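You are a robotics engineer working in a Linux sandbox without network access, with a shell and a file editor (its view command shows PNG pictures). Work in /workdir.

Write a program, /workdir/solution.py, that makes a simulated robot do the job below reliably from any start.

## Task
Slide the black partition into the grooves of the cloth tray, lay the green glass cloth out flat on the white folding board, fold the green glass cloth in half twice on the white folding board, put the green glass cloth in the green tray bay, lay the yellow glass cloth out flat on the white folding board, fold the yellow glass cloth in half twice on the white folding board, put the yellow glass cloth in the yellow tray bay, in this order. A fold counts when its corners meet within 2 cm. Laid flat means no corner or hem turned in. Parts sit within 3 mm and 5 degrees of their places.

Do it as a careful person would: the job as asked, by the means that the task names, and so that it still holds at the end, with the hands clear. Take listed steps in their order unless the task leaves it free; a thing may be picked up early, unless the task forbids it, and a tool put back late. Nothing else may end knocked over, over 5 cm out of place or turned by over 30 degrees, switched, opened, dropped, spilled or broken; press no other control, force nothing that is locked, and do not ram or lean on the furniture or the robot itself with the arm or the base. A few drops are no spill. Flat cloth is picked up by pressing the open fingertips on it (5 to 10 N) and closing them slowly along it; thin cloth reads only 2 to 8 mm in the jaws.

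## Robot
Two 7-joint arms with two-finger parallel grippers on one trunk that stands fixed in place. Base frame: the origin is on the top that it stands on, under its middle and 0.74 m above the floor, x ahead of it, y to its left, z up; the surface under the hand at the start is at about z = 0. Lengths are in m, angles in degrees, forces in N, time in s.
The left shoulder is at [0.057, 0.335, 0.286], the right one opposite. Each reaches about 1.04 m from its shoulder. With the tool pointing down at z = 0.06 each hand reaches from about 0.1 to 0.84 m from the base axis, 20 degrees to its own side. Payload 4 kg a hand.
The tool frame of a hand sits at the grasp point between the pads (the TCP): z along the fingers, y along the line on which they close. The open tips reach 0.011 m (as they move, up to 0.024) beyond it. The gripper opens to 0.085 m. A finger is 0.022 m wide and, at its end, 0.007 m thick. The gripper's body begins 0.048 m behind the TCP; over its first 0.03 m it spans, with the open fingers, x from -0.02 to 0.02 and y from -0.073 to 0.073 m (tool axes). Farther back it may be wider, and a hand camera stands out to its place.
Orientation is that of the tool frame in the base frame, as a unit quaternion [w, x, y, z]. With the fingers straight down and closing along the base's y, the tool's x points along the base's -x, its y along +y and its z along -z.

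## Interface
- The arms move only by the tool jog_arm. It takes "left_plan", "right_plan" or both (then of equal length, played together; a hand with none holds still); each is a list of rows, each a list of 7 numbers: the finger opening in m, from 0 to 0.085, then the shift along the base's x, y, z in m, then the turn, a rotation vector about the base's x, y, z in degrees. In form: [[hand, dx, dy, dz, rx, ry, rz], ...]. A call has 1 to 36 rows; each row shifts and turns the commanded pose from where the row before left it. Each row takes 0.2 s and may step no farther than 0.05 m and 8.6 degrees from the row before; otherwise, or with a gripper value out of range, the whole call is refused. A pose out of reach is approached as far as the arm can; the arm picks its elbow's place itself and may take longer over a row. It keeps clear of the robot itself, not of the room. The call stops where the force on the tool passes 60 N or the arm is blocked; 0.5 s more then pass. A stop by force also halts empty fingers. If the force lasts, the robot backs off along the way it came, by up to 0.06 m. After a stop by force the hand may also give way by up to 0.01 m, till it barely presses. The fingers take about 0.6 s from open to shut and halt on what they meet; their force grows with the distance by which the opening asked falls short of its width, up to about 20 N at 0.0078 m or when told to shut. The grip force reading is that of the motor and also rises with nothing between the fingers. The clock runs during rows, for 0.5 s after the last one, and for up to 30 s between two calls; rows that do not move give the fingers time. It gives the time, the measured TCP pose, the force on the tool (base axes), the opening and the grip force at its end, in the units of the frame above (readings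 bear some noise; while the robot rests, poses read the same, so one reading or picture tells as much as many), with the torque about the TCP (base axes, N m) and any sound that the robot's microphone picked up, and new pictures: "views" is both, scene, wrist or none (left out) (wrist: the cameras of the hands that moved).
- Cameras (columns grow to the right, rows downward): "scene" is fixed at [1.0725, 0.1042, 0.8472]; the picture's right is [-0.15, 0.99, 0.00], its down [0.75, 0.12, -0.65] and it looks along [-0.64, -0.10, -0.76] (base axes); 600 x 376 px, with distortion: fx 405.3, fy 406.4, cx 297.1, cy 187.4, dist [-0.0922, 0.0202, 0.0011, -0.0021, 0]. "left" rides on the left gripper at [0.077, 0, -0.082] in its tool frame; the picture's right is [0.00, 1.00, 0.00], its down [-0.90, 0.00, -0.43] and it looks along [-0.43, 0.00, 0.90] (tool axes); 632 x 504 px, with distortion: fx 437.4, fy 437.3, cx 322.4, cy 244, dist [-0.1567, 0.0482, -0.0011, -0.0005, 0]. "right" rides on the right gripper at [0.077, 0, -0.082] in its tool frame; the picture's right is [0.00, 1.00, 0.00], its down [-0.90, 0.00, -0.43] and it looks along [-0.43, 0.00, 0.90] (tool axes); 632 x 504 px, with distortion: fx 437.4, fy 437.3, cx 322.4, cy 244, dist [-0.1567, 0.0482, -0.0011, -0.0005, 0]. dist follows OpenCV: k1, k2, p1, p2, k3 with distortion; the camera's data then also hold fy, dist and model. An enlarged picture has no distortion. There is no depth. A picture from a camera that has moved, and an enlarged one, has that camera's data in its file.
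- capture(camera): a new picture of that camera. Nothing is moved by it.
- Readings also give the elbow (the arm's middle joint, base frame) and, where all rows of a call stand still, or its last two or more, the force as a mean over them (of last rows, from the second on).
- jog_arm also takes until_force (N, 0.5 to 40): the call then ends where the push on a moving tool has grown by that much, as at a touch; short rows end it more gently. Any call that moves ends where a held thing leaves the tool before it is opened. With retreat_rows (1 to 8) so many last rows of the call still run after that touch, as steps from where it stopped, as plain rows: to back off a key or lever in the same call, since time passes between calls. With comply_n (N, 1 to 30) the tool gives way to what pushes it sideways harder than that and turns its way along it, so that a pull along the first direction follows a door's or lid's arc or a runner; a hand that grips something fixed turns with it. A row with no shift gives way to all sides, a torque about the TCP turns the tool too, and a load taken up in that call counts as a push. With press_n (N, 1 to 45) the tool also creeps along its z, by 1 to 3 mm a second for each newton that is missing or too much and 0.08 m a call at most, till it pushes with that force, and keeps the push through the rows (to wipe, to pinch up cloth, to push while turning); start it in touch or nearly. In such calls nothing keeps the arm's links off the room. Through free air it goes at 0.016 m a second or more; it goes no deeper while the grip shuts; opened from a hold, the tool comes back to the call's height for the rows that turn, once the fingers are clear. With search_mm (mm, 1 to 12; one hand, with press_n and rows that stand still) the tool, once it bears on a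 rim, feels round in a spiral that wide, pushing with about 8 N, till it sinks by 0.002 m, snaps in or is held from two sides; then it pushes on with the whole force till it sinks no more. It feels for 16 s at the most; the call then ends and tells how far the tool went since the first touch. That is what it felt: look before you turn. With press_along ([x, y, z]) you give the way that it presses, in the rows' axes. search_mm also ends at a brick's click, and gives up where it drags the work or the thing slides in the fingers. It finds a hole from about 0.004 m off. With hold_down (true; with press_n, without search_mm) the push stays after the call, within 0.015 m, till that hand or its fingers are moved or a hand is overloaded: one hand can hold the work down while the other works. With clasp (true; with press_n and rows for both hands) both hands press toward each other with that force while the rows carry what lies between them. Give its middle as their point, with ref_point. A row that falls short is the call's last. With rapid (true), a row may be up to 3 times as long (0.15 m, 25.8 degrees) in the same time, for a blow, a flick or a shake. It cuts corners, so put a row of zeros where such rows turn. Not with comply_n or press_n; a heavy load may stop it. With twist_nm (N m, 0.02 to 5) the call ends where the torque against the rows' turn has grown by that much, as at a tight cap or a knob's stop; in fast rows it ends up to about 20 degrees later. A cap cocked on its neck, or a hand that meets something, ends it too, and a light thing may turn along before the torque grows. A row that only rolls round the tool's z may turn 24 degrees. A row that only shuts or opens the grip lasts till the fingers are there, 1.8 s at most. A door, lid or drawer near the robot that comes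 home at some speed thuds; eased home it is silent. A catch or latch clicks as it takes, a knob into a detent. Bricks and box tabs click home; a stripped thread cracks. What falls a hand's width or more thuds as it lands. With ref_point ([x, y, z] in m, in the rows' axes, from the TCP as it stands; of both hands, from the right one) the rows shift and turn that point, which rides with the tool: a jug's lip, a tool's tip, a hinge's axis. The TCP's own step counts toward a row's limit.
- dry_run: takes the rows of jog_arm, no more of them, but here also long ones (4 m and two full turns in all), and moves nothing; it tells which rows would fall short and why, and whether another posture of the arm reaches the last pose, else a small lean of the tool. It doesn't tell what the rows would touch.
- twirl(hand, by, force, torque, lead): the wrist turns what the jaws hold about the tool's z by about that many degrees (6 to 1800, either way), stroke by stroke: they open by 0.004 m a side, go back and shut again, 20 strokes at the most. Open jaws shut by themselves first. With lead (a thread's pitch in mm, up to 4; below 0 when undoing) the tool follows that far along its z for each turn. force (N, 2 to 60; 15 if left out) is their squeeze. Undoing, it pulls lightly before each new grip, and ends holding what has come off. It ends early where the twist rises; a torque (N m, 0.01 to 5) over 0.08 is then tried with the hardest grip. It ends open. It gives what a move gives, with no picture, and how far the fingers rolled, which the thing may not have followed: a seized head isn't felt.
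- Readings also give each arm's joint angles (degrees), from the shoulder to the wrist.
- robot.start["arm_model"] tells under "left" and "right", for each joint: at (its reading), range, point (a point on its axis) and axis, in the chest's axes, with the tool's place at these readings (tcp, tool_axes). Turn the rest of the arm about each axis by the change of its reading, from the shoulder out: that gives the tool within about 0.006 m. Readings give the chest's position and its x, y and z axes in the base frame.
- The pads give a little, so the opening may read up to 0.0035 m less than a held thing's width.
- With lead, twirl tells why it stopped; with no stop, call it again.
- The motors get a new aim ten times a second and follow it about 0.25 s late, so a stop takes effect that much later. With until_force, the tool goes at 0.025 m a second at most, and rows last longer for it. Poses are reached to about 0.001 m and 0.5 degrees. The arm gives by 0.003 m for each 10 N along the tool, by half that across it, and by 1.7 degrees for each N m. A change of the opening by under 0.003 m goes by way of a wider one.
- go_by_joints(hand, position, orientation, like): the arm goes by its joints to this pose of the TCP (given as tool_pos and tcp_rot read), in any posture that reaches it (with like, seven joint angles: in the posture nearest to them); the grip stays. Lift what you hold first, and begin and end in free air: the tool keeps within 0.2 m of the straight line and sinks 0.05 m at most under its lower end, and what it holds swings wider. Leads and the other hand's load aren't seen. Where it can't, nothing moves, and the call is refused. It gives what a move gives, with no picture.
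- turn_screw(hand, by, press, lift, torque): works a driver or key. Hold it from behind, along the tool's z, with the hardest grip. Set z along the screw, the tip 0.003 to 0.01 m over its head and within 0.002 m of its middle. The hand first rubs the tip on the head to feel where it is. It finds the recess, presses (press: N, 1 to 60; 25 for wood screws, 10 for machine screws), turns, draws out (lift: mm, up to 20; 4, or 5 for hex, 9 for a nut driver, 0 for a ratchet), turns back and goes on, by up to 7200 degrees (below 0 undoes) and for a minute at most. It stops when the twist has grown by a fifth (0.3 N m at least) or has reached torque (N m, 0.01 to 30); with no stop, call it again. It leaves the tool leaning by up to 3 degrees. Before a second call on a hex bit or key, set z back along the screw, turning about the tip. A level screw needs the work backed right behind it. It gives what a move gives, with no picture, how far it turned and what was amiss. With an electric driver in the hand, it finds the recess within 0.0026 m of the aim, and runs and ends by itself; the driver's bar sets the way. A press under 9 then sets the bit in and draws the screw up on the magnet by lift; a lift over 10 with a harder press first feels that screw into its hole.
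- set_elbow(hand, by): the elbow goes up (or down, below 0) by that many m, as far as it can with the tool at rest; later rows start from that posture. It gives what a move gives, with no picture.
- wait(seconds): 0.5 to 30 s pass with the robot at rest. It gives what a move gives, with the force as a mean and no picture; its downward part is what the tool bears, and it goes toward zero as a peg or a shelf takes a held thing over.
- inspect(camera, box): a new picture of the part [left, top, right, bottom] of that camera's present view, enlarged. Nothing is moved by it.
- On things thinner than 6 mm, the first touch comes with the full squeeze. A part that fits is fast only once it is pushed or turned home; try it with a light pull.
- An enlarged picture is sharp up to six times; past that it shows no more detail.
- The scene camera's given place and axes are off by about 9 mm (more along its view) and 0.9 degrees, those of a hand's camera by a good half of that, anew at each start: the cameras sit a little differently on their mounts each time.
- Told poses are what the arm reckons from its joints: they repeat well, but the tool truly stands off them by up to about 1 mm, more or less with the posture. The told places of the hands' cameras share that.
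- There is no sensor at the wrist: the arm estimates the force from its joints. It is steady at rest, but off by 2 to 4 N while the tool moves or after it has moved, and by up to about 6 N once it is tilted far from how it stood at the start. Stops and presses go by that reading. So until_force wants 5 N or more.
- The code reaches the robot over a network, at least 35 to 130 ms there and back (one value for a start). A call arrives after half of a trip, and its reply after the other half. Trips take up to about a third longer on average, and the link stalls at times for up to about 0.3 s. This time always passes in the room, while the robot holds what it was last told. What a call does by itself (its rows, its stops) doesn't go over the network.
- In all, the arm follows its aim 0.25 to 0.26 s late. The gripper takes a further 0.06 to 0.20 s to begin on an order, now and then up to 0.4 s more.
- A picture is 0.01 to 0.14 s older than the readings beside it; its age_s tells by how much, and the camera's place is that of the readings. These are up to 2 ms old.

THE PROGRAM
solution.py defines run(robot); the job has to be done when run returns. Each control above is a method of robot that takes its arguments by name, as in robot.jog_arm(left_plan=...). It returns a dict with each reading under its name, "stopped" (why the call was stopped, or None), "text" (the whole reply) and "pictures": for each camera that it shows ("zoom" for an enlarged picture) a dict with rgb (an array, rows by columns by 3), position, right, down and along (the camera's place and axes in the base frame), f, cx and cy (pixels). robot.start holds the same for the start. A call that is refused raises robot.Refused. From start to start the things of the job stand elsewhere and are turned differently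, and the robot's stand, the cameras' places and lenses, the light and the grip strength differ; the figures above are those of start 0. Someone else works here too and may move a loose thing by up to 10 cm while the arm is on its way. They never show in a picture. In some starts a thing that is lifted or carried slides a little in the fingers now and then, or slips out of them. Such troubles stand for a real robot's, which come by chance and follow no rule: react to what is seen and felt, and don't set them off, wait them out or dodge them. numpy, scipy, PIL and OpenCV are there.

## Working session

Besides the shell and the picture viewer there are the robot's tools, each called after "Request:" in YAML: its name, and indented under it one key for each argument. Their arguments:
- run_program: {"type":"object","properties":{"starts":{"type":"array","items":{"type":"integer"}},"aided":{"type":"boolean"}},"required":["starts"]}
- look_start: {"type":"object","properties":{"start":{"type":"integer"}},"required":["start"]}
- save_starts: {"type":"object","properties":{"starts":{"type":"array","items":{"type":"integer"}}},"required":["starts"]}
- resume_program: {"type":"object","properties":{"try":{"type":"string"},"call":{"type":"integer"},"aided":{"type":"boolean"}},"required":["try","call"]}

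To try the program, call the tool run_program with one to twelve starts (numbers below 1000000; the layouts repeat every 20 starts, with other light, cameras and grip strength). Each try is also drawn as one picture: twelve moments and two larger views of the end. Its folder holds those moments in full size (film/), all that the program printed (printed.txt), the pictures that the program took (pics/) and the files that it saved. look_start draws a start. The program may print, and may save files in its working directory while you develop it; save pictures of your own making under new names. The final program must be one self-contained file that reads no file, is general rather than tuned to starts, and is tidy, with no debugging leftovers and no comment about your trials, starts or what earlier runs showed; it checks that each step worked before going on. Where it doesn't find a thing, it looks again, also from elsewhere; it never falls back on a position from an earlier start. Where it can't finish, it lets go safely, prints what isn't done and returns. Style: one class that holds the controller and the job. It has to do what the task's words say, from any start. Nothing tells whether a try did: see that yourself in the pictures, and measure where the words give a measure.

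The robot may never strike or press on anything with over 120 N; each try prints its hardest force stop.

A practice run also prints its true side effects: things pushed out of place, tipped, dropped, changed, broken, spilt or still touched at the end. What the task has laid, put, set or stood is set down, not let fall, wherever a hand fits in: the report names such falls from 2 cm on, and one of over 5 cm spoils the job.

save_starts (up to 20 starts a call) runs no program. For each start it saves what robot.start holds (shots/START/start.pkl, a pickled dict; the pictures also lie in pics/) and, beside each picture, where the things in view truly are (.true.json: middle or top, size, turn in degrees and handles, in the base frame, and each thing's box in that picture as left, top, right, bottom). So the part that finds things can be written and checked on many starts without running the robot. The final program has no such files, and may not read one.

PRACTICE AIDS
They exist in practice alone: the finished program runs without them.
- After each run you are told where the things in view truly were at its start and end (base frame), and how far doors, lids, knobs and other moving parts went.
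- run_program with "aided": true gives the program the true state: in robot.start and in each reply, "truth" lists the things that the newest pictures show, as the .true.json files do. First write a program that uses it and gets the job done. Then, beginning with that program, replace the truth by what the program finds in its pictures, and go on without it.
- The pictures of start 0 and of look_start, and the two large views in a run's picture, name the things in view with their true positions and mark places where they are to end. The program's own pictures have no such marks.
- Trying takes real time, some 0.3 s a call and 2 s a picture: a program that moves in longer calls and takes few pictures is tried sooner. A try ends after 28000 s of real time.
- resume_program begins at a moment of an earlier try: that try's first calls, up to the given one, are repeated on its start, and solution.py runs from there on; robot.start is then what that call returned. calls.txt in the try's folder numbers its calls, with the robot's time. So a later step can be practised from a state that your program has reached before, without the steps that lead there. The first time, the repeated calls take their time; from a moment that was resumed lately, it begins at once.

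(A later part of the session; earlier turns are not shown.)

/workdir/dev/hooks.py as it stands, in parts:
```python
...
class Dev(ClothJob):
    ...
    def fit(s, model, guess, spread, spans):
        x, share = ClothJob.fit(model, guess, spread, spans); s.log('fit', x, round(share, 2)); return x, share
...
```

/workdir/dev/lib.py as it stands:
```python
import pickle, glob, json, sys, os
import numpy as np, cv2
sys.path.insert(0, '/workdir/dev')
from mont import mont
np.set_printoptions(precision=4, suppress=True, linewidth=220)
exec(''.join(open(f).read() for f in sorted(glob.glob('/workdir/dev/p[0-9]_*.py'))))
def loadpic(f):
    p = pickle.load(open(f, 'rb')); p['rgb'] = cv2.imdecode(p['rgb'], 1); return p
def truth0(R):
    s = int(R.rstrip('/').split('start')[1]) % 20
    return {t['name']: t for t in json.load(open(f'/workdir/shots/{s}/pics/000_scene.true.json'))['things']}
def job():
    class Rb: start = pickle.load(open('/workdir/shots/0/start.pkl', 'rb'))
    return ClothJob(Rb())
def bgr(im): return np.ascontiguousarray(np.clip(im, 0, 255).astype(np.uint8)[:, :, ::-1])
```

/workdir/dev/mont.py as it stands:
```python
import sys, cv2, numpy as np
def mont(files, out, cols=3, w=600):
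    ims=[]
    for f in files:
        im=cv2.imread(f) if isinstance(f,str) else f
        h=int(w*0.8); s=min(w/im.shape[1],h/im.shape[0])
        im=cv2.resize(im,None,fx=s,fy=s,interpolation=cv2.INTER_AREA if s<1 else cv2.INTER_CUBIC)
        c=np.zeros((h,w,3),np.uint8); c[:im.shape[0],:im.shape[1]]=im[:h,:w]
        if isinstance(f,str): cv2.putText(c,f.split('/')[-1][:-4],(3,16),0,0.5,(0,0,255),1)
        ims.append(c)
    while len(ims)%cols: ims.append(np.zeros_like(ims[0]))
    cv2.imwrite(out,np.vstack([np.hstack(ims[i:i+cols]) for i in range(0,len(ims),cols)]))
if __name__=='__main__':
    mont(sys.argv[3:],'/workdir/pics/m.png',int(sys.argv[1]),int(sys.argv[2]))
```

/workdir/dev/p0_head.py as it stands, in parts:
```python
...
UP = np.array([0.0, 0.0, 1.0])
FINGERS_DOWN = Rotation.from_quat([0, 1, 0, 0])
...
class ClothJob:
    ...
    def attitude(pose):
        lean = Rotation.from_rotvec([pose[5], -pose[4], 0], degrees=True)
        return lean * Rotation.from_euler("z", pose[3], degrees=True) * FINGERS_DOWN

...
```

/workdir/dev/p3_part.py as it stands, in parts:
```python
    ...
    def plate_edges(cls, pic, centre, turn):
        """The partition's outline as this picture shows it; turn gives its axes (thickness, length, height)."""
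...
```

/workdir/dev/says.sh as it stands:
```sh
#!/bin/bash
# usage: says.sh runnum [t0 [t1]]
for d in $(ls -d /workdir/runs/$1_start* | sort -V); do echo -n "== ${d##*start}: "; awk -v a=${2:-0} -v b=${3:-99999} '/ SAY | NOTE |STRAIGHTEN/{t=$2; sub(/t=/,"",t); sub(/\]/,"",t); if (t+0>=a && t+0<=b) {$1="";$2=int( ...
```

```bash
cd /workdir/dev; cat p2_see.py; grep -h "SAY slid\|SAY partition" /workdir/runs/0[2-5]*/log.txt | awk '{print $4,$5}' | sort | uniq -c; grep -l "slid False\|partition False" /workdir/runs/0[2-5]*/log.txt
```

```text
    # ---------------------------------------------------------------- pictures

    @staticmethod
    def axes(pic):
        return np.stack([pic["right"], pic["down"], pic["along"]], 1)

    @classmethod
    def remounted(cls, pic, error):
        """The picture with its told place and axes corrected by the error of the camera's mount."""
        u, _, v = np.linalg.svd(pic["told"][1])
        axes = u @ v @ Rotation.from_rotvec(error[3:]).as_matrix()
        return dict(pic, position=pic["told"][0] + u @ v @ error[:3], right=axes[:, 0], down=axes[:, 1], along=axes[:, 2])

    def calibrated(self, pic, camera):
        pic = {"fy": pic["f"], "dist": np.zeros(5), **pic, "camera": camera, "told": (pic["position"], self.axes(pic)),
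               "opening": self.now.get(camera + "_opening")}
        return self.remounted(pic, self.mount[camera])

    def picture(self, camera):
        return self.calibrated(self.robot.capture(camera=camera)["pictures"][camera], camera)

    def close_up(self, frame, size, whole=None):
        """An enlarged picture of a level rectangle: by the scene camera, or by the one that has just taken this whole picture."""
        whole = whole or self.calibrated(self.robot.start["pictures"]["scene"], "scene")
        pixels = np.clip(self.project(whole, self.rectangle(frame, size, 0.0)), 0, whole["rgb"].shape[1::-1])
        box = [int(v) for v in (*pixels.min(0), *pixels.max(0))]
        return self.calibrated(self.robot.inspect(camera=whole["camera"], box=box)["pictures"]["zoom"], whole["camera"])

    def view_pose(self, hand, target, height, yaw, slant=15.0):
        """Where the hand has to be for its camera, at this height, to see the target slanting down."""
        camera = np.append(target[:2] - self.way(yaw) * height * np.tan(np.radians(slant)), height)
        upright = self.pose((0, 0, 0), yaw)
        return self.in_reach(hand, self.pose(camera - self.attitude(upright).apply(CAMERA), yaw))

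    def view(self, hand, target, height, yaw, slant=15.0):
        self.grip[hand] = OPEN
        self.travel({hand: self.view_pose(hand, target, height, yaw, slant)}, rest=2)
        return self.picture(hand)

    def survey(self):
        """Pictures of the table: by the scene camera, then by the hands' cameras from several places."""
        self.park()
        yield self.picture("scene")
        for hand, spots in (("left", ((0.47, 0.13), (0.46, 0.44), (0.33, 0.2))), ("right", ((0.5, -0.22), (0.33, -0.2)))):
            for spot in spots:
                yield self.view(hand, np.array(spot), 0.55, SIDE[hand] * 5, 17)

    def search(self, finder, name):
        for pic in self.survey():
            found = finder(pic)
            if found is not None:
                return found
        raise RuntimeError("the %s was not found" % name)

    @classmethod
    def project(cls, pic, points):
        local = (np.asarray(points, float) - pic["position"]) @ cls.axes(pic)
        x, y = np.moveaxis(local[..., :2] / np.maximum(local[..., 2:], 1e-6), -1, 0)
        k1, k2, p1, p2, k3 = pic["dist"]
        r2 = np.minimum(x * x + y * y, 2.0)
        gain = 1 + r2 * (k1 + r2 * (k2 + r2 * k3))
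        u = x * gain + 2 * p1 * x * y + p2 * (r2 + 2 * x * x)
        v = y * gain + p1 * (r2 + 2 * y * y) + 2 * p2 * x * y
        return np.stack([pic["cx"] + pic["f"] * u, pic["cy"] + pic["fy"] * v], -1).astype(np.float32)

    @staticmethod
    def unhidden(pic, pixels):
        """Which pixels lie in the picture and are not covered by the camera's own fingers."""
        u, v = pixels[..., 0], pixels[..., 1]
        rows, columns = pic["rgb"].shape[:2]
        inside = (u > 2) & (u < columns - 3) & (v > 2) & (v < rows - 3)
        if pic["camera"] == "scene":
            return inside
        beyond_tips = v < pic["cy"] + (0.12 if pic["opening"] > 0.08 else 0.03) * pic["f"]
        return inside & (beyond_tips | (np.abs(u - pic["cx"]) < (3.9 * pic["opening"] - 0.06) * pic["f"]))

    @classmethod
    def top_view(cls, pic, box, z, cell):
        """The picture as a map of the level z (rows along x, columns along y), and which cells it shows."""
        x, y = np.meshgrid(np.arange(box[0], box[1], cell), np.arange(box[2], box[3], cell), indexing="ij")
        pixels = cls.project(pic, np.stack([x, y, np.full_like(x, z)], -1))
        return cv2.remap(pic["rgb"], pixels, None, cv2.INTER_LINEAR).astype(np.float32), cls.unhidden(pic, pixels)

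    @staticmethod
    def coloured(image, colour):
        """Mask of the green or the yellow parts of an image."""
        red, green, blue = np.moveaxis(np.log(cv2.GaussianBlur(image, (0, 0), 0.8) + 8), -1, 0)
        tint = green - (red + blue) / 2
        if colour == "green":
            return (tint > 0.11) & (green > red + 0.07) & (green > blue - 0.03) & (green > 3.6)
        return (tint > 0.14) & (red > blue + 0.55) & (red > green - 0.03) & (red > 3.9)

    @classmethod
    def rectangles(cls, mask, box, cell, clean):
        """For each patch of a map: its frame (y along the longer side), length, width and how well it fills them."""
        mask = cv2.morphologyEx(mask.astype(np.uint8), cv2.MORPH_OPEN, np.ones((int(clean / cell) | 1,) * 2))
        for contour in cv2.findContours(mask, cv2.RETR_EXTERNAL, cv2.CHAIN_APPROX_SIMPLE)[0]:
            corners = cv2.boxPoints(cv2.minAreaRect(contour))[:, ::-1] * cell + [box[0], box[2]]
            short, long = sorted((corners[1] - corners[0], corners[2] - corners[1]), key=np.linalg.norm)
            length, width = np.linalg.norm(long), np.linalg.norm(short)
            frame = np.array([*corners.mean(0), cls.wrap(cls.heading(long) - 90, 180)])
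            yield frame, length, width, cv2.contourArea(contour) * cell ** 2 / max(length * width, 1e-9)

    def spot_board(self, pic):
        image, shown = self.top_view(pic, TABLE, BOARD[2], 0.004)
        white = image.min(2) * shown
        for share in (0.7, 0.8, 0.6):
            for frame, length, width, fill in self.rectangles(white > share * np.percentile(white, 96), TABLE, 0.004, 0.06):
                if 0.32 < width and length < 0.39 and fill > 0.85:
                    return np.array([*frame[:2], self.wrap(frame[2], 90)])
        return None

    def spot_tray(self, pic):
        """The tray's frame; its x points to the green bay."""
        image, shown = self.top_view(pic, TABLE, TRAY_FLOOR, 0.003)
        labels = [[frame for frame, length, width, fill in self.rectangles(self.coloured(image, c) & shown, TABLE, 0.003, 0.009)
                   if 0.1 < width and length < 0.19 and fill > 0.82] for c in ("green", "yellow")]
        for green in labels[0]:
            for yellow in labels[1]:
                apart = green[:2] - yellow[:2]
                if abs(np.linalg.norm(apart) - 2 * BAY_OFFSET) < 0.03:
                    return np.array([*(green[:2] + yellow[:2]) / 2, self.heading(apart)])
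        return None

    def dark_patches(self, pic, z):
        """Frames of the dark grey patches of the partition's size that the left hand reaches, the likeliest first."""
        image, shown = self.top_view(pic, TABLE, z, 0.002)
        red, green, blue = np.moveaxis(image + 1, -1, 0)
        table = shown & (blue > 1.2 * red)
        if not table.any():
            return []
        grey = shown & (blue / red < 0.89 * np.median((blue / red)[table])) & (blue > 0.6 * green)
        found = []
        for darkness in (0.55, 0.85):
            dark = cv2.morphologyEx(np.uint8(grey & (blue < darkness * np.median(blue[table]))), cv2.MORPH_CLOSE, np.ones((3, 3)))
            for frame, length, width, fill in self.rectangles(dark, TABLE, 0.002, 0.006):
                known = any(np.linalg.norm(frame[:2] - other[:2]) < 0.015 for _, other in found)
                if 0.16 < length < 0.27 and width < 0.11 and fill > 0.5 and frame[0] > 0.15 and frame[1] > -0.15 and not known:
                    found.append((abs(length - PARTITION[1]) + 0.3 * abs(width - PARTITION[2]) - 0.05 * fill, frame))
        return [frame for _, frame in sorted(found, key=lambda patch: patch[0])]

    # ---------------------------------------------------------------- fitting outlines

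    @staticmethod
    def contrast(pic, kind):
        """An image in which a thing of this kind is brighter than what surrounds it."""
        red, green, blue = np.moveaxis(pic["rgb"].astype(np.float32), -1, 0)
        return {"white": red, "label": green - np.minimum(red, blue), "black": -100 * np.log(blue + 30)}[kind]

    @classmethod
    def outer_edges(cls, pic, frame, size, kind):
        """The outline of a box on the table; each edge is (one end, other end, way out, kind of contrast)."""
        edges = []
        for k in range(4):
            out = np.append(cls.way(frame[2] + 90 * k), 0)
            top, foot = cls.rectangle(frame, size, size[2]), cls.rectangle(frame, size, 0.0)
            corners = foot if size[2] > 0.01 and (pic["position"] - top[k]) @ out > 0 else top
            edges.append((corners[k], corners[(k + 1) % 4], out, kind))
        return edges

    @classmethod
    def label_edges(cls, pic, tray, size=LABEL):
        return [edge for side in (1, -1) for edge in
                cls.outer_edges(pic, (*cls.at(tray, side * BAY_OFFSET, 0), tray[2]), (*size, TRAY_FLOOR), "label")]

    @classmethod
    def edge_rays(cls, pic, edge, span):
        """Rays (in the camera's axes) to where the picture shows this edge, at most span from where it should be."""
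        a, b, out, kind = edge
        spots = a + np.linspace(0.06, 0.94, 25)[:, None] * (b - a)
        offsets = np.arange(-span, span + 1e-9, 0.00025)
        pixels = cls.project(pic, spots[:, None] + offsets[:, None] * out)
        profile = cv2.remap(cls.contrast(pic, kind), pixels, None, cv2.INTER_LINEAR)
        slope = -4 * np.gradient(cv2.GaussianBlur(profile, (0, 0), 2.5, sigmaY=0.01), axis=1)
        shown = cls.unhidden(pic, pixels)
        peak, row = (slope * shown).argmax(1), np.arange(len(spots))
        k = np.clip(peak, 4, len(offsets) - 5)
        good = (k == peak) & (slope[row, k] > 5) & shown[row, k - 4] & shown[row, k + 4]
        before, top, after = (slope[row, k + d] for d in (-1, 0, 1))
        found = offsets[k] + 0.000125 * (before - after) / np.minimum(before - 2 * top + after, -1e-9)
        return ((spots + found[:, None] * out)[good] - pic["position"]) @ cls.axes(pic)

    @classmethod
    def fit(cls, model, guess, spread, spans):
        """Fits numbers so that the edges lie on the pictures; model(numbers) lists (picture, edges).

        Gives the numbers and the share of the expected edge points that agree with them."""
        numbers = guess = np.array(guess, float)

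        def misses(x):
            rows = []
            for (pic, edges), found in zip(model(x), rays):
                for (a, b, _, _), ray in zip(edges, found):
                    normal = cls.unit(np.cross(a - pic["position"], b - a))
                    rows.append(ray @ cls.axes(pic).T @ normal / 0.0004)
            return np.concatenate(rows + [2 * (x - guess) / spread])

        for span in spans:
            rays = [[cls.edge_rays(pic, edge, span) for edge in edges] for pic, edges in model(numbers)]
            result = least_squares(misses, numbers, x_scale=spread, loss="cauchy" if span < 0.01 else "soft_l1", max_nfev=25)
            numbers = result.x
        expected = sum(cls.unhidden(pic, cls.project(pic, a + np.linspace(0.06, 0.94, 25)[:, None] * (b - a))).sum()
                       for pic, edges in model(numbers) for a, b, _, _ in edges)
        return numbers, np.sum(np.abs(result.fun[:-len(guess)]) < 3) / max(expected, 20)

    def fit_tray(self, pic, guess):
        """The tray's frame, if the picture shows it near this guess."""
        frame, share = self.fit(lambda x: [(pic, self.label_edges(pic, x) + self.outer_edges(pic, x, TRAY, "white"))],
                                guess, np.array([0.05, 0.05, 10]), (0.012, 0.005, 0.002))
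        return frame if share > 0.35 else None

    def follow_tray(self):
        """Checks that the tray is where it was measured, and finds it anew if it is not."""
        def measure(near):
            return self.fit_tray(self.close_up(near, (0.5, 0.3)) if self.overseen else self.view("left", near, 0.4, 90, 13), near)

        if self.load["left"] and not self.overseen:
            return
        frame = measure(self.tray)
        if frame is None:
            guess = self.spot_tray(self.picture("scene"))
            if guess is None and any(self.load.values()):
                return
            guess = self.search(self.spot_tray, "cloth tray") if guess is None else guess
            frame = measure(guess)
            frame = guess if frame is None else frame
        if np.linalg.norm(frame[:2] - self.tray[:2]) > 0.004 or abs(frame[2] - self.tray[2]) > 1.5:
            self.tray = frame

    def table_edge(self, pic):
        """The board's x at which the table ends; None where the picture shows no end within reach."""
        xs = np.arange(BOARD[0] / 2 + 0.012, BOARD[0] / 2 + 0.12, 0.001)
        pixels = self.project(pic, [[self.at(self.board, x, y, 0.0) for x in xs] for y in np.linspace(-0.14, 0.14, 29)])
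        strip = np.log(cv2.remap(pic["rgb"], pixels, None, cv2.INTER_LINEAR) + 8.0)
        hue = np.ma.median(np.ma.array(strip[..., 2] - strip[..., 0], mask=~self.unhidden(pic, pixels)), axis=0)
        change = np.ma.filled(np.abs(hue[6:] - hue[:-6]), 0)
        return xs[change.argmax() + 3] if change.max() > 0.2 else None

    def calibrate(self):
        """Finds the board, the tray and the table's far edge, and from several views the errors of the camera mounts.

        Notes whether the scene camera oversees the board from the front, where the arms are not in its way."""
        board, tray = self.search(self.spot_board, "folding board"), self.search(self.spot_tray, "cloth tray")
        of_board = [self.view(hand, self.at(board, x, SIDE[hand] * y), height, SIDE[hand] * yaw) for hand in ("right", "left")
                    for x, y, height, yaw in ((-0.02, 0.1, 0.4, 90), (-0.04, -0.02, 0.36, 10), (-0.07, 0.16, 0.27, 10),
                                              (-0.12, 0.13, 0.26, 180), (-0.12, -0.05, 0.3, 180))]
        of_tray = [self.view("left", self.at(tray, x, y), height, yaw, 13)
                   for x, y, height, yaw in ((0.06, 0.04, 0.3, 180), (-0.04, -0.04, 0.3, 180), (0, 0.02, 0.4, 90))]

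        def by_hands(x):
            seen = [self.remounted(p, x[:6] if p["camera"] == "left" else x[6:12]) for p in of_board + of_tray]
            return ([(p, self.outer_edges(p, x[12:15], (*x[18:20], BOARD[2]), "white")) for p in seen[:len(of_board)]]
                    + [(p, self.label_edges(p, x[15:18], x[20:22])) for p in seen[len(of_board):]])

        def by_scene(x):
            p = self.remounted(overview, x)
            return [(p, self.outer_edges(p, self.board, BOARD, "white") + self.label_edges(p, self.tray)
                     + self.outer_edges(p, self.tray, TRAY, "white"))]

        guess = [*np.zeros(12), *self.refine(board, of_board, self.spot_board),
                 *self.refine(tray, of_tray, self.spot_tray), *BOARD[:2], *LABEL]
        spread = np.array(([0.004] * 3 + [0.008] * 3) * 2 + [0.05, 0.05, 10] * 2 + [0.003] * 4)
        x, share = self.fit(by_hands, guess, spread, (0.02, 0.01, 0.004, 0.002))
        if share < 0.75:
            return False
        self.mount["left"], self.mount["right"], self.board, self.tray = x[:6], x[6:12], x[12:15], x[15:18]
        ends = [x for x in (self.table_edge(self.remounted(p, self.mount[p["camera"]])) for p in of_board) if x is not None]
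        self.edge = np.median(ends) if len(ends) > 1 else None
        self.park()
        overview = self.close_up((*(self.board[:2] * 0.62 + self.tray[:2] * 0.38), self.board[2]), (0.46, 0.7))
        spotted = self.spot_board(self.remounted(overview, np.zeros(6)))
        shift = np.zeros(2) if spotted is None else self.board[:2] - spotted[:2]
        guess = np.append(np.append(shift, 0) @ overview["told"][1], np.zeros(3))
        self.mount["scene"], share = self.fit(by_scene, guess, np.full(6, 0.02), (0.012, 0.006, 0.003))
        self.overseen = share > 0.4 and overview["position"][0] > self.board[0]
        if share <= 0.4:
            self.mount["scene"] = guess
        return True

    @staticmethod
    def refine(frame, pictures, finder):
        """The middle one of the frames that these closer pictures give, if they give any."""
        return np.median([found for found in map(finder, pictures) if found is not None] or [frame], axis=0)

     12 partition False
     53 partition True
     13 slid False
     54 slid True
      4 slide 277
      2 slide 278
/workdir/runs/033_start0/log.txt
/workdir/runs/033_start11/log.txt
/workdir/runs/033_start3/log.txt
/workdir/runs/033_start4/log.txt
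/workdir/runs/033_start9/log.txt
/workdir/runs/034_start0/log.txt
/workdir/runs/034_start1/log.txt
/workdir/runs/034_start10/log.txt
/workdir/runs/035_start104/log.txt
/workdir/runs/048_start203/log.txt
/workdir/runs/054_start319/log.txt
```

```bash
cd /workdir/dev; cat > /tmp/pv.py <<'E'
from lib import *
ims = [loadpic('/workdir/runs/054_start319/p%03d.pkl' % k)['rgb'] for k in (29, 31, 32, 34, 38, 41)]
ims = [cv2.resize(i, (632, 504)) for i in ims]
cv2.imwrite('/workdir/pics/m.png', np.vstack([np.hstack(ims[:3]), np.hstack(ims[3:])])[..., ::-1])
for k in (29, 32, 35, 38):
    p = loadpic('/workdir/runs/054_start319/p%03d.pkl' % k); print([t for t in p['truth'] if 'partition' in t['name']], p['poses']['left'])
E
PYTHONPATH=.:$PYTHONPATH python3 /tmp/pv.py; ./says.sh 048 0 260 | grep "== 203" | cut -c1-900
```

```text
[{'name': 'partition', 'centre': [0.485, 0.132, 0.074], 'size': [0.19, 0.003, 0.06], 'yaw': 90.0, 'tilt': 179, 'foot_top_z': [0.043, 0.105]}] [ 0.4844  0.1339  0.0948 90.3242  0.      0.    ]
[{'name': 'partition', 'centre': [0.485, 0.073, 0.076], 'size': [0.19, 0.003, 0.06], 'yaw': 90.0, 'tilt': 166, 'foot_top_z': [0.023, 0.128]}] [ 0.4845  0.1344  0.0942 89.8379 -0.4862  0.0007]
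[{'name': 'partition', 'centre': [0.485, 0.073, 0.075], 'size': [0.19, 0.003, 0.06], 'yaw': 90.0, 'tilt': 167, 'foot_top_z': [0.024, 0.126]}] [ 0.4843  0.134   0.094  90.1621  0.1621  0.0002]
[{'name': 'partition', 'centre': [0.485, 0.073, 0.075], 'size': [0.19, 0.003, 0.06], 'yaw': 90.0, 'tilt': 167, 'foot_top_z': [0.025, 0.125]}] [ 0.485   0.1335  0.0948 89.6758  0.2424 -0.2438]
== 203:  58 calib True board [-0.1 -1.2] tray [-0.2 -1.6] edge 0.213 overseen True; 66 plate [ 0.3195 0.129 -0.05 ] standing 0.86 [0.32, 0.13, 0.03]; 92 slid False 0.0026; 108 slid False 0.0026; 125 slid False 0.0026; 140 slid False 0.0026; 140 partition False [0.514, 0.359, 0.08]; 164 plate [ 0.533 0.083 -1.0901] standing 0.76 [0.535, 0.085, 0.035]; 190 slid False 0.0033; 202 slid False 0.0033; 214 slid False 0.0033; 230 slid False 0.0033; 230 partition False [0.509, 0.405, 0.081]; 233 NOTE ['stopped in row 10 (left hand): the held thing left the tool'];
```

View /workdir/pics/m.png

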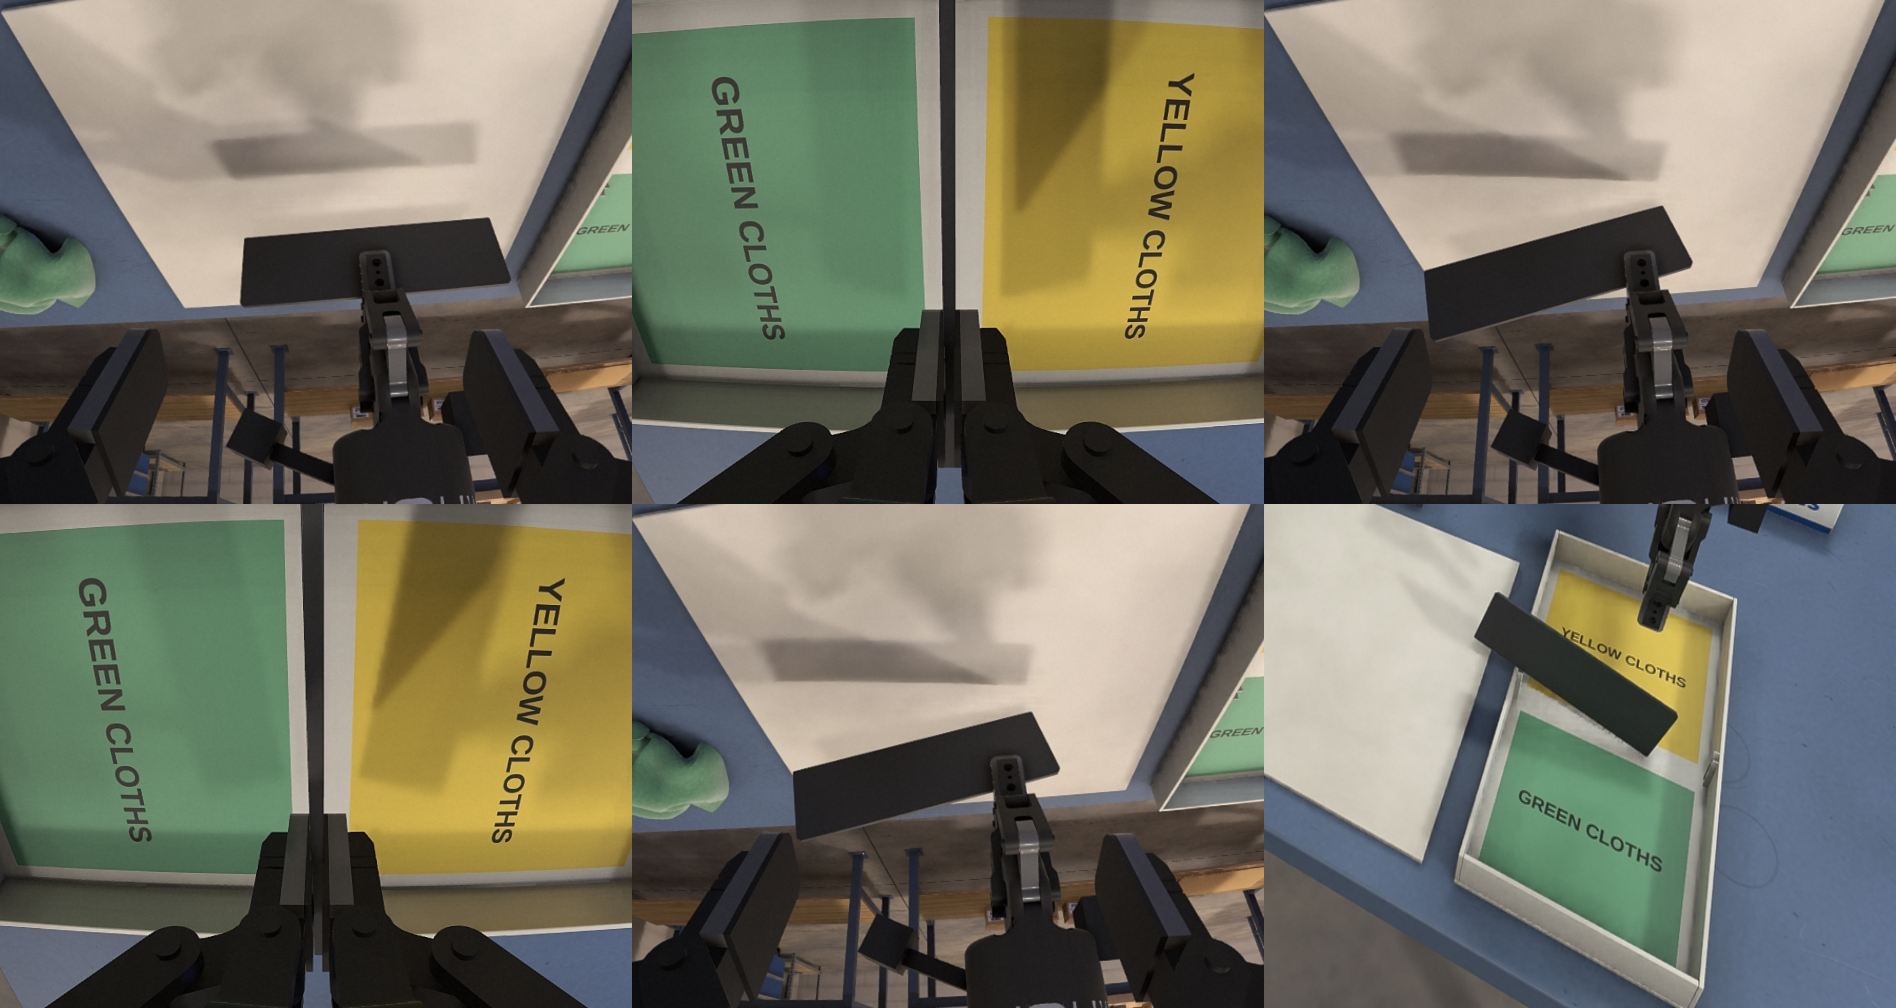

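```bash
cd /workdir/dev; awk '{t=$2; sub(/t=/,"",t); sub(/\]/,"",t); if (t+0>=191) print}' /workdir/runs/054_start319/log.txt | sed "s/'F'.*//" | cut -c1-150 | grep -v jog | head -60; cat > /tmp/pv.py <<'E'
from lib import *
import time
s = job()
for k in (29, 32, 35, 38):
    pic = loadpic('/workdir/runs/054_start319/p%03d.pkl' % k); tool = pic['poses']['left']; attitude = s.attitude(tool)
    centre = tool[:3] + [0, 0, -0.023]; turn = attitude * FINGERS_DOWN.inv() * Rotation.from_euler("z", -90, degrees=True)
    along, normal, up = turn.apply([0, 1, 0]), turn.apply([1, 0, 0]), attitude.apply(-UP)
    def model(x):
        edges = s.plate_edges(pic, centre + x[0] * along + x[1] * up + x[3] * normal, turn * Rotation.from_euler("x", x[2], degrees=True))
        return [(pic, [(a + x[4] * out, b + x[4] * out, out, kind) for a, b, out, kind in edges])]
    for slid in (0, .03, -.03, .06, -.06):
        t = time.time(); x, share = s.fit(model, [slid, 0, 0, 0, 0], np.array([0.02, 0.02, 15, 0.004, 0.003]), (0.02, 0.008, 0.003)); print(k, slid, x, round(share, 2), round(time.time() - t, 2))
p = loadpic(sorted(glob.glob('/workdir/runs/054_start319/p*.pkl'))[-1]); print([t for t in p['truth'] if 'partition' in t['name']])
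E
PYTHONPATH=.:$PYTHONPATH python3 /tmp/pv.py
```

```text
[319 t=191.1]   pic 41 scene
[320 t=191.1] fit [ 0.4696  0.4146 -0.0215] 0.78
[325 t=194.6]   pic 42 left
[330 t=197.6]   pic 43 left
[333 t=199.1]   pic 44 left
[333 t=199.1] fit [  0.368    0.3023 -89.9601   0.03    -0.      -0.    ] 0.16
[333 t=199.1] fit [  0.3919   0.3142 -90.2505  -0.0016  76.1171   0.4619] 0.36
[336 t=201.1]   pic 45 scene
[341 t=203.7]   pic 46 left
[343 t=205.2]   pic 47 left
[343 t=205.2] fit [ 0.4594  0.3634 -6.6257  0.034   0.     -0.    ] 0.35
[344 t=205.2] fit [ 0.4424  0.3616 -5.5027  0.0127 63.7245 -2.4783] 0.36
[348 t=208.3]   pic 48 left
[351 t=209.8]   pic 49 left
[351 t=209.8] fit [  0.561    0.5093 -89.9597   0.034   -0.      -0.    ] 0.53
[351 t=209.8] fit [  0.5658   0.4932 -85.284    0.008  142.9114 -10.4781] 0.29
[355 t=213.1]   pic 50 left
[360 t=215.9]   pic 51 left
[366 t=220.1]   pic 52 left
[369 t=221.7]   pic 53 left
[369 t=221.7] fit [ 0.4567  0.3645 -8.2607  0.034  -0.     -0.    ] 0.46
[369 t=221.7] fit [ 0.4388  0.3722 -2.886   0.0141 77.1542 -8.3503] 0.39
[375 t=226.1]   pic 54 left
[378 t=228.6]   pic 55 left
[380 t=230.1]   pic 56 left
[380 t=230.1] fit [  0.3766   0.5103 -91.8371   0.034   -0.       0.    ] 0.46
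[381 t=230.1] fit [  0.376    0.5048 -89.521    0.007  173.3074  -1.0545] 0.49
[385 t=233.8]   pic 57 left
[388 t=235.3]   pic 58 left
[388 t=235.3] fit [ 0.4561  0.3651 -8.8774  0.034  -0.     -0.    ] 0.41
[389 t=235.3] fit [ 0.4435  0.3689 -7.055   0.0212 73.9065 -1.1631] 0.4
[397 t=238.7] STRAIGHTEN go_ l
[397 t=238.7] joints [ 18   3  38 112  -3  64 111] -> [-57   7 -44 110   5  64 100] 243.2
[398 t=243.2]   pic 59 right
[401 t=245.5]   pic 60 right
[404 t=247.6] SAY END
29 0 [-0.0046  0.0036 -0.8761 -0.0007 -0.0015] 0.96 0.11
29 0.03 [ 0.0399  0.0024 -0.7501  0.0001 -0.0015] 0.39 0.12
29 -0.03 [-0.03    0.0033 -0.8666  0.0002 -0.0014] 0.4 0.09
29 0.06 [ 0.083  -0.0232 -0.5914  0.0371  0.0026] 0.4 0.12
29 -0.06 [-0.0599  0.0038 -0.9148  0.0002 -0.0013] 0.34 0.1
32 0 [ -0.0013  -0.0101 -14.0645   0.      -0.0011] 0.32 0.07
32 0.03 [ 0.0352 -0.0023 -2.8513 -0.0064  0.0012] 0.12 0.11
32 -0.03 [ -0.0307  -0.0028 -14.1022   0.0001  -0.0012] 0.39 0.07
32 0.06 [ 0.0845 -0.0362  4.0548  0.0393  0.0029] 0.12 0.11
32 -0.06 [ -0.0632   0.0066 -14.2948  -0.0017  -0.0015] 0.96 0.08
35 0 [ -0.0012  -0.0095 -13.284    0.      -0.0011] 0.31 0.08
35 0.03 [ 0.031   0.0013  3.346  -0.0057  0.0014] 0.11 0.12
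35 -0.03 [ -0.0306  -0.0026 -13.1981   0.0001  -0.0012] 0.39 0.07
35 0.06 [ 0.0822 -0.0284  4.4255  0.0306  0.0009] 0.14 0.1
35 -0.06 [ -0.063    0.006  -13.4062  -0.0014  -0.0015] 0.96 0.08
38 0 [ -0.0011  -0.009  -12.243    0.      -0.0012] 0.31 0.09
38 0.03 [ 0.0306  0.0026 -0.647  -0.0084 -0.0006] 0.17 0.11
38 -0.03 [ -0.0305  -0.0026 -12.2794   0.0001  -0.0013] 0.39 0.07
38 0.06 [ 0.0837 -0.0304  3.6637  0.0331  0.0012] 0.1 0.11
38 -0.06 [ -0.0629   0.0051 -12.4894  -0.001   -0.0015] 0.96 0.07
[{'name': 'partition', 'centre': [0.47, 0.369, 0.055], 'size': [0.19, 0.003, 0.06], 'yaw': 90.0, 'tilt': 167, 'foot_top_z': [0.004, 0.106]}]
```

```bash
cd /workdir/dev; cat state.py ed.py; mkdir -p old061; cp p[0-9]_*.py hooks.py old061/; for s in 314 317; do grep -n "P flat" /workdir/runs/054_start$s/log.txt | head -1; done; grep -n " 19[0-9]\.[0-9] s" /workdir/runs/054_start314/calls.txt; head -c 700 /workdir/runs/054_start317/log.txt; grep calib /workdir/runs/054_start317/log.txt; grep "SAY plate" /workdir/runs/054_start317/log.txt
```

```text
"""usage: state.py run  -> dev/resume_state.py"""
from lib import *
import re
R = '/workdir/runs/' + sys.argv[1]; mount = {}; first = None
for f in sorted(glob.glob(R + '/p*.pkl'))[::-1]:
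    p = loadpic(f)
    first = first or p
    if p['camera'] not in mount and p['board'] is not None:
        u, _, v = np.linalg.svd(p['told'][1]); A = u @ v
        mount[p['camera']] = np.append(A.T @ (p['position'] - p['told'][0]), Rotation.from_matrix(A.T @ ClothJob.axes(p)).as_rotvec()).tolist()
    if len(mount) == 3: break
edge = re.findall(r'edge (\S+)', open(R + '/log.txt').read())[-1]
st = pickle.load(open('/workdir/shots/0/start.pkl', 'rb'))
am = {h: {'point': np.array(st['arm_model'][h]['point']).tolist()} for h in HANDS}
open('/workdir/dev/resume_state.py', 'w').write(f'''def resumed(robot, cls=None):
    robot.start.setdefault('arm_model', {am})
    robot.start['pictures'] = robot.capture(camera='scene')['pictures']
    s = (cls or Dev)(robot); s.mount = {{h: np.array(v) for h, v in {mount}.items()}}; s.board = np.array({first['board'].tolist()}); s.tray = np.array({first['tray'].tolist()})
    s.stand = np.array({first['stand'].tolist()}); s.edge = {edge}; s.cap = 1e9; s.log('edge', s.edge)
    for h in HANDS:
        if s.grip[h] < 0.012: s.grip[h] = 0.0
    return s
''')
def sub(f,a,b,n=1):
    t=open(f).read(); assert t.count(a)==n,(f,a,t.count(a)); open(f,'w').write(t.replace(a,b))
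def cut(f,start,end,new):
    t=open(f).read(); a=t.index(start); b=t.index(end,a+1) if end else len(t); open(f,'w').write(t[:a]+new+t[b:])
168:[516 t=199.0] SAY P flat 0:(-121 142 6) 1:(-121 -131 6) 2:(159 -135 9) 3:(158 138 6) |
165:[520 t=198.7] SAY P flat 0:(125 -138 8) 1:(-147 -133 6) 2:(-146 140 12) 3:(128 133 6) |
113:113 190.7 s jog_arm
114:114 193.7 s jog_arm
115:115 195.3 s jog_arm
116:116 195.4 s capture
117:117 199.0 s jog_arm
118:118 199.0 s capture
119:119 199.5 s inspect
120:120 199.6 s inspect
[3 t=2.5]   jog 6 {'rapid': True} ('l', [0.36, 0.42, 0.26, 90.0, 0.243, -0.081], 'F', [-1.0, 1.0, 1.0], 'o', 0.0853, 'T', [-0.19, -0.14, 0.05], 'j', [-22, 4, -5, 111, 0, 64, 106], 'el', [0.08, 0.35, 0.71]) ('r', [0.36, -0.419, 0.261, -89.838, -0.162, -0.162], 'F', [-0.6, 0.5, -0.2], 'o', 0.0853, 'T', [-0.04, 0.02, 0.14], 'j', [-32, 4, -17, 110, 1, 64, 104], 'el', [0.08, -0.35, 0.7])
[4 t=2.5]   pic 1 scene
[5 t=2.5]   pic 2 scene
[8 t=6.0]   jog 9 {'rapid': True} ('r', [0.39, 0.039, 0.318, -89.919, -0.0, 0.162], 'F', [-0.3, 1.2, 0.6], 'o', 0.0853, 'T', [-0.15, 0.11, 0.2], 'j', [27, 29, -35, 70, 16, 84, 28], 'el', [0.25, -0.24, 0.65])
[9 t=6.0]   pic 3 right
[11 t=8.3]   jog 8 {'rapid': True}[114 t=48.7] SAY calib True board [-1.1 -0.6] tray [-0.7 -0.3] edge 0.213 overseen True
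[135 t=62.4] SAY plate [ 0.2189  0.1298 -0.2101] standing 0.82 [0.22, 0.13, 0.03]
```

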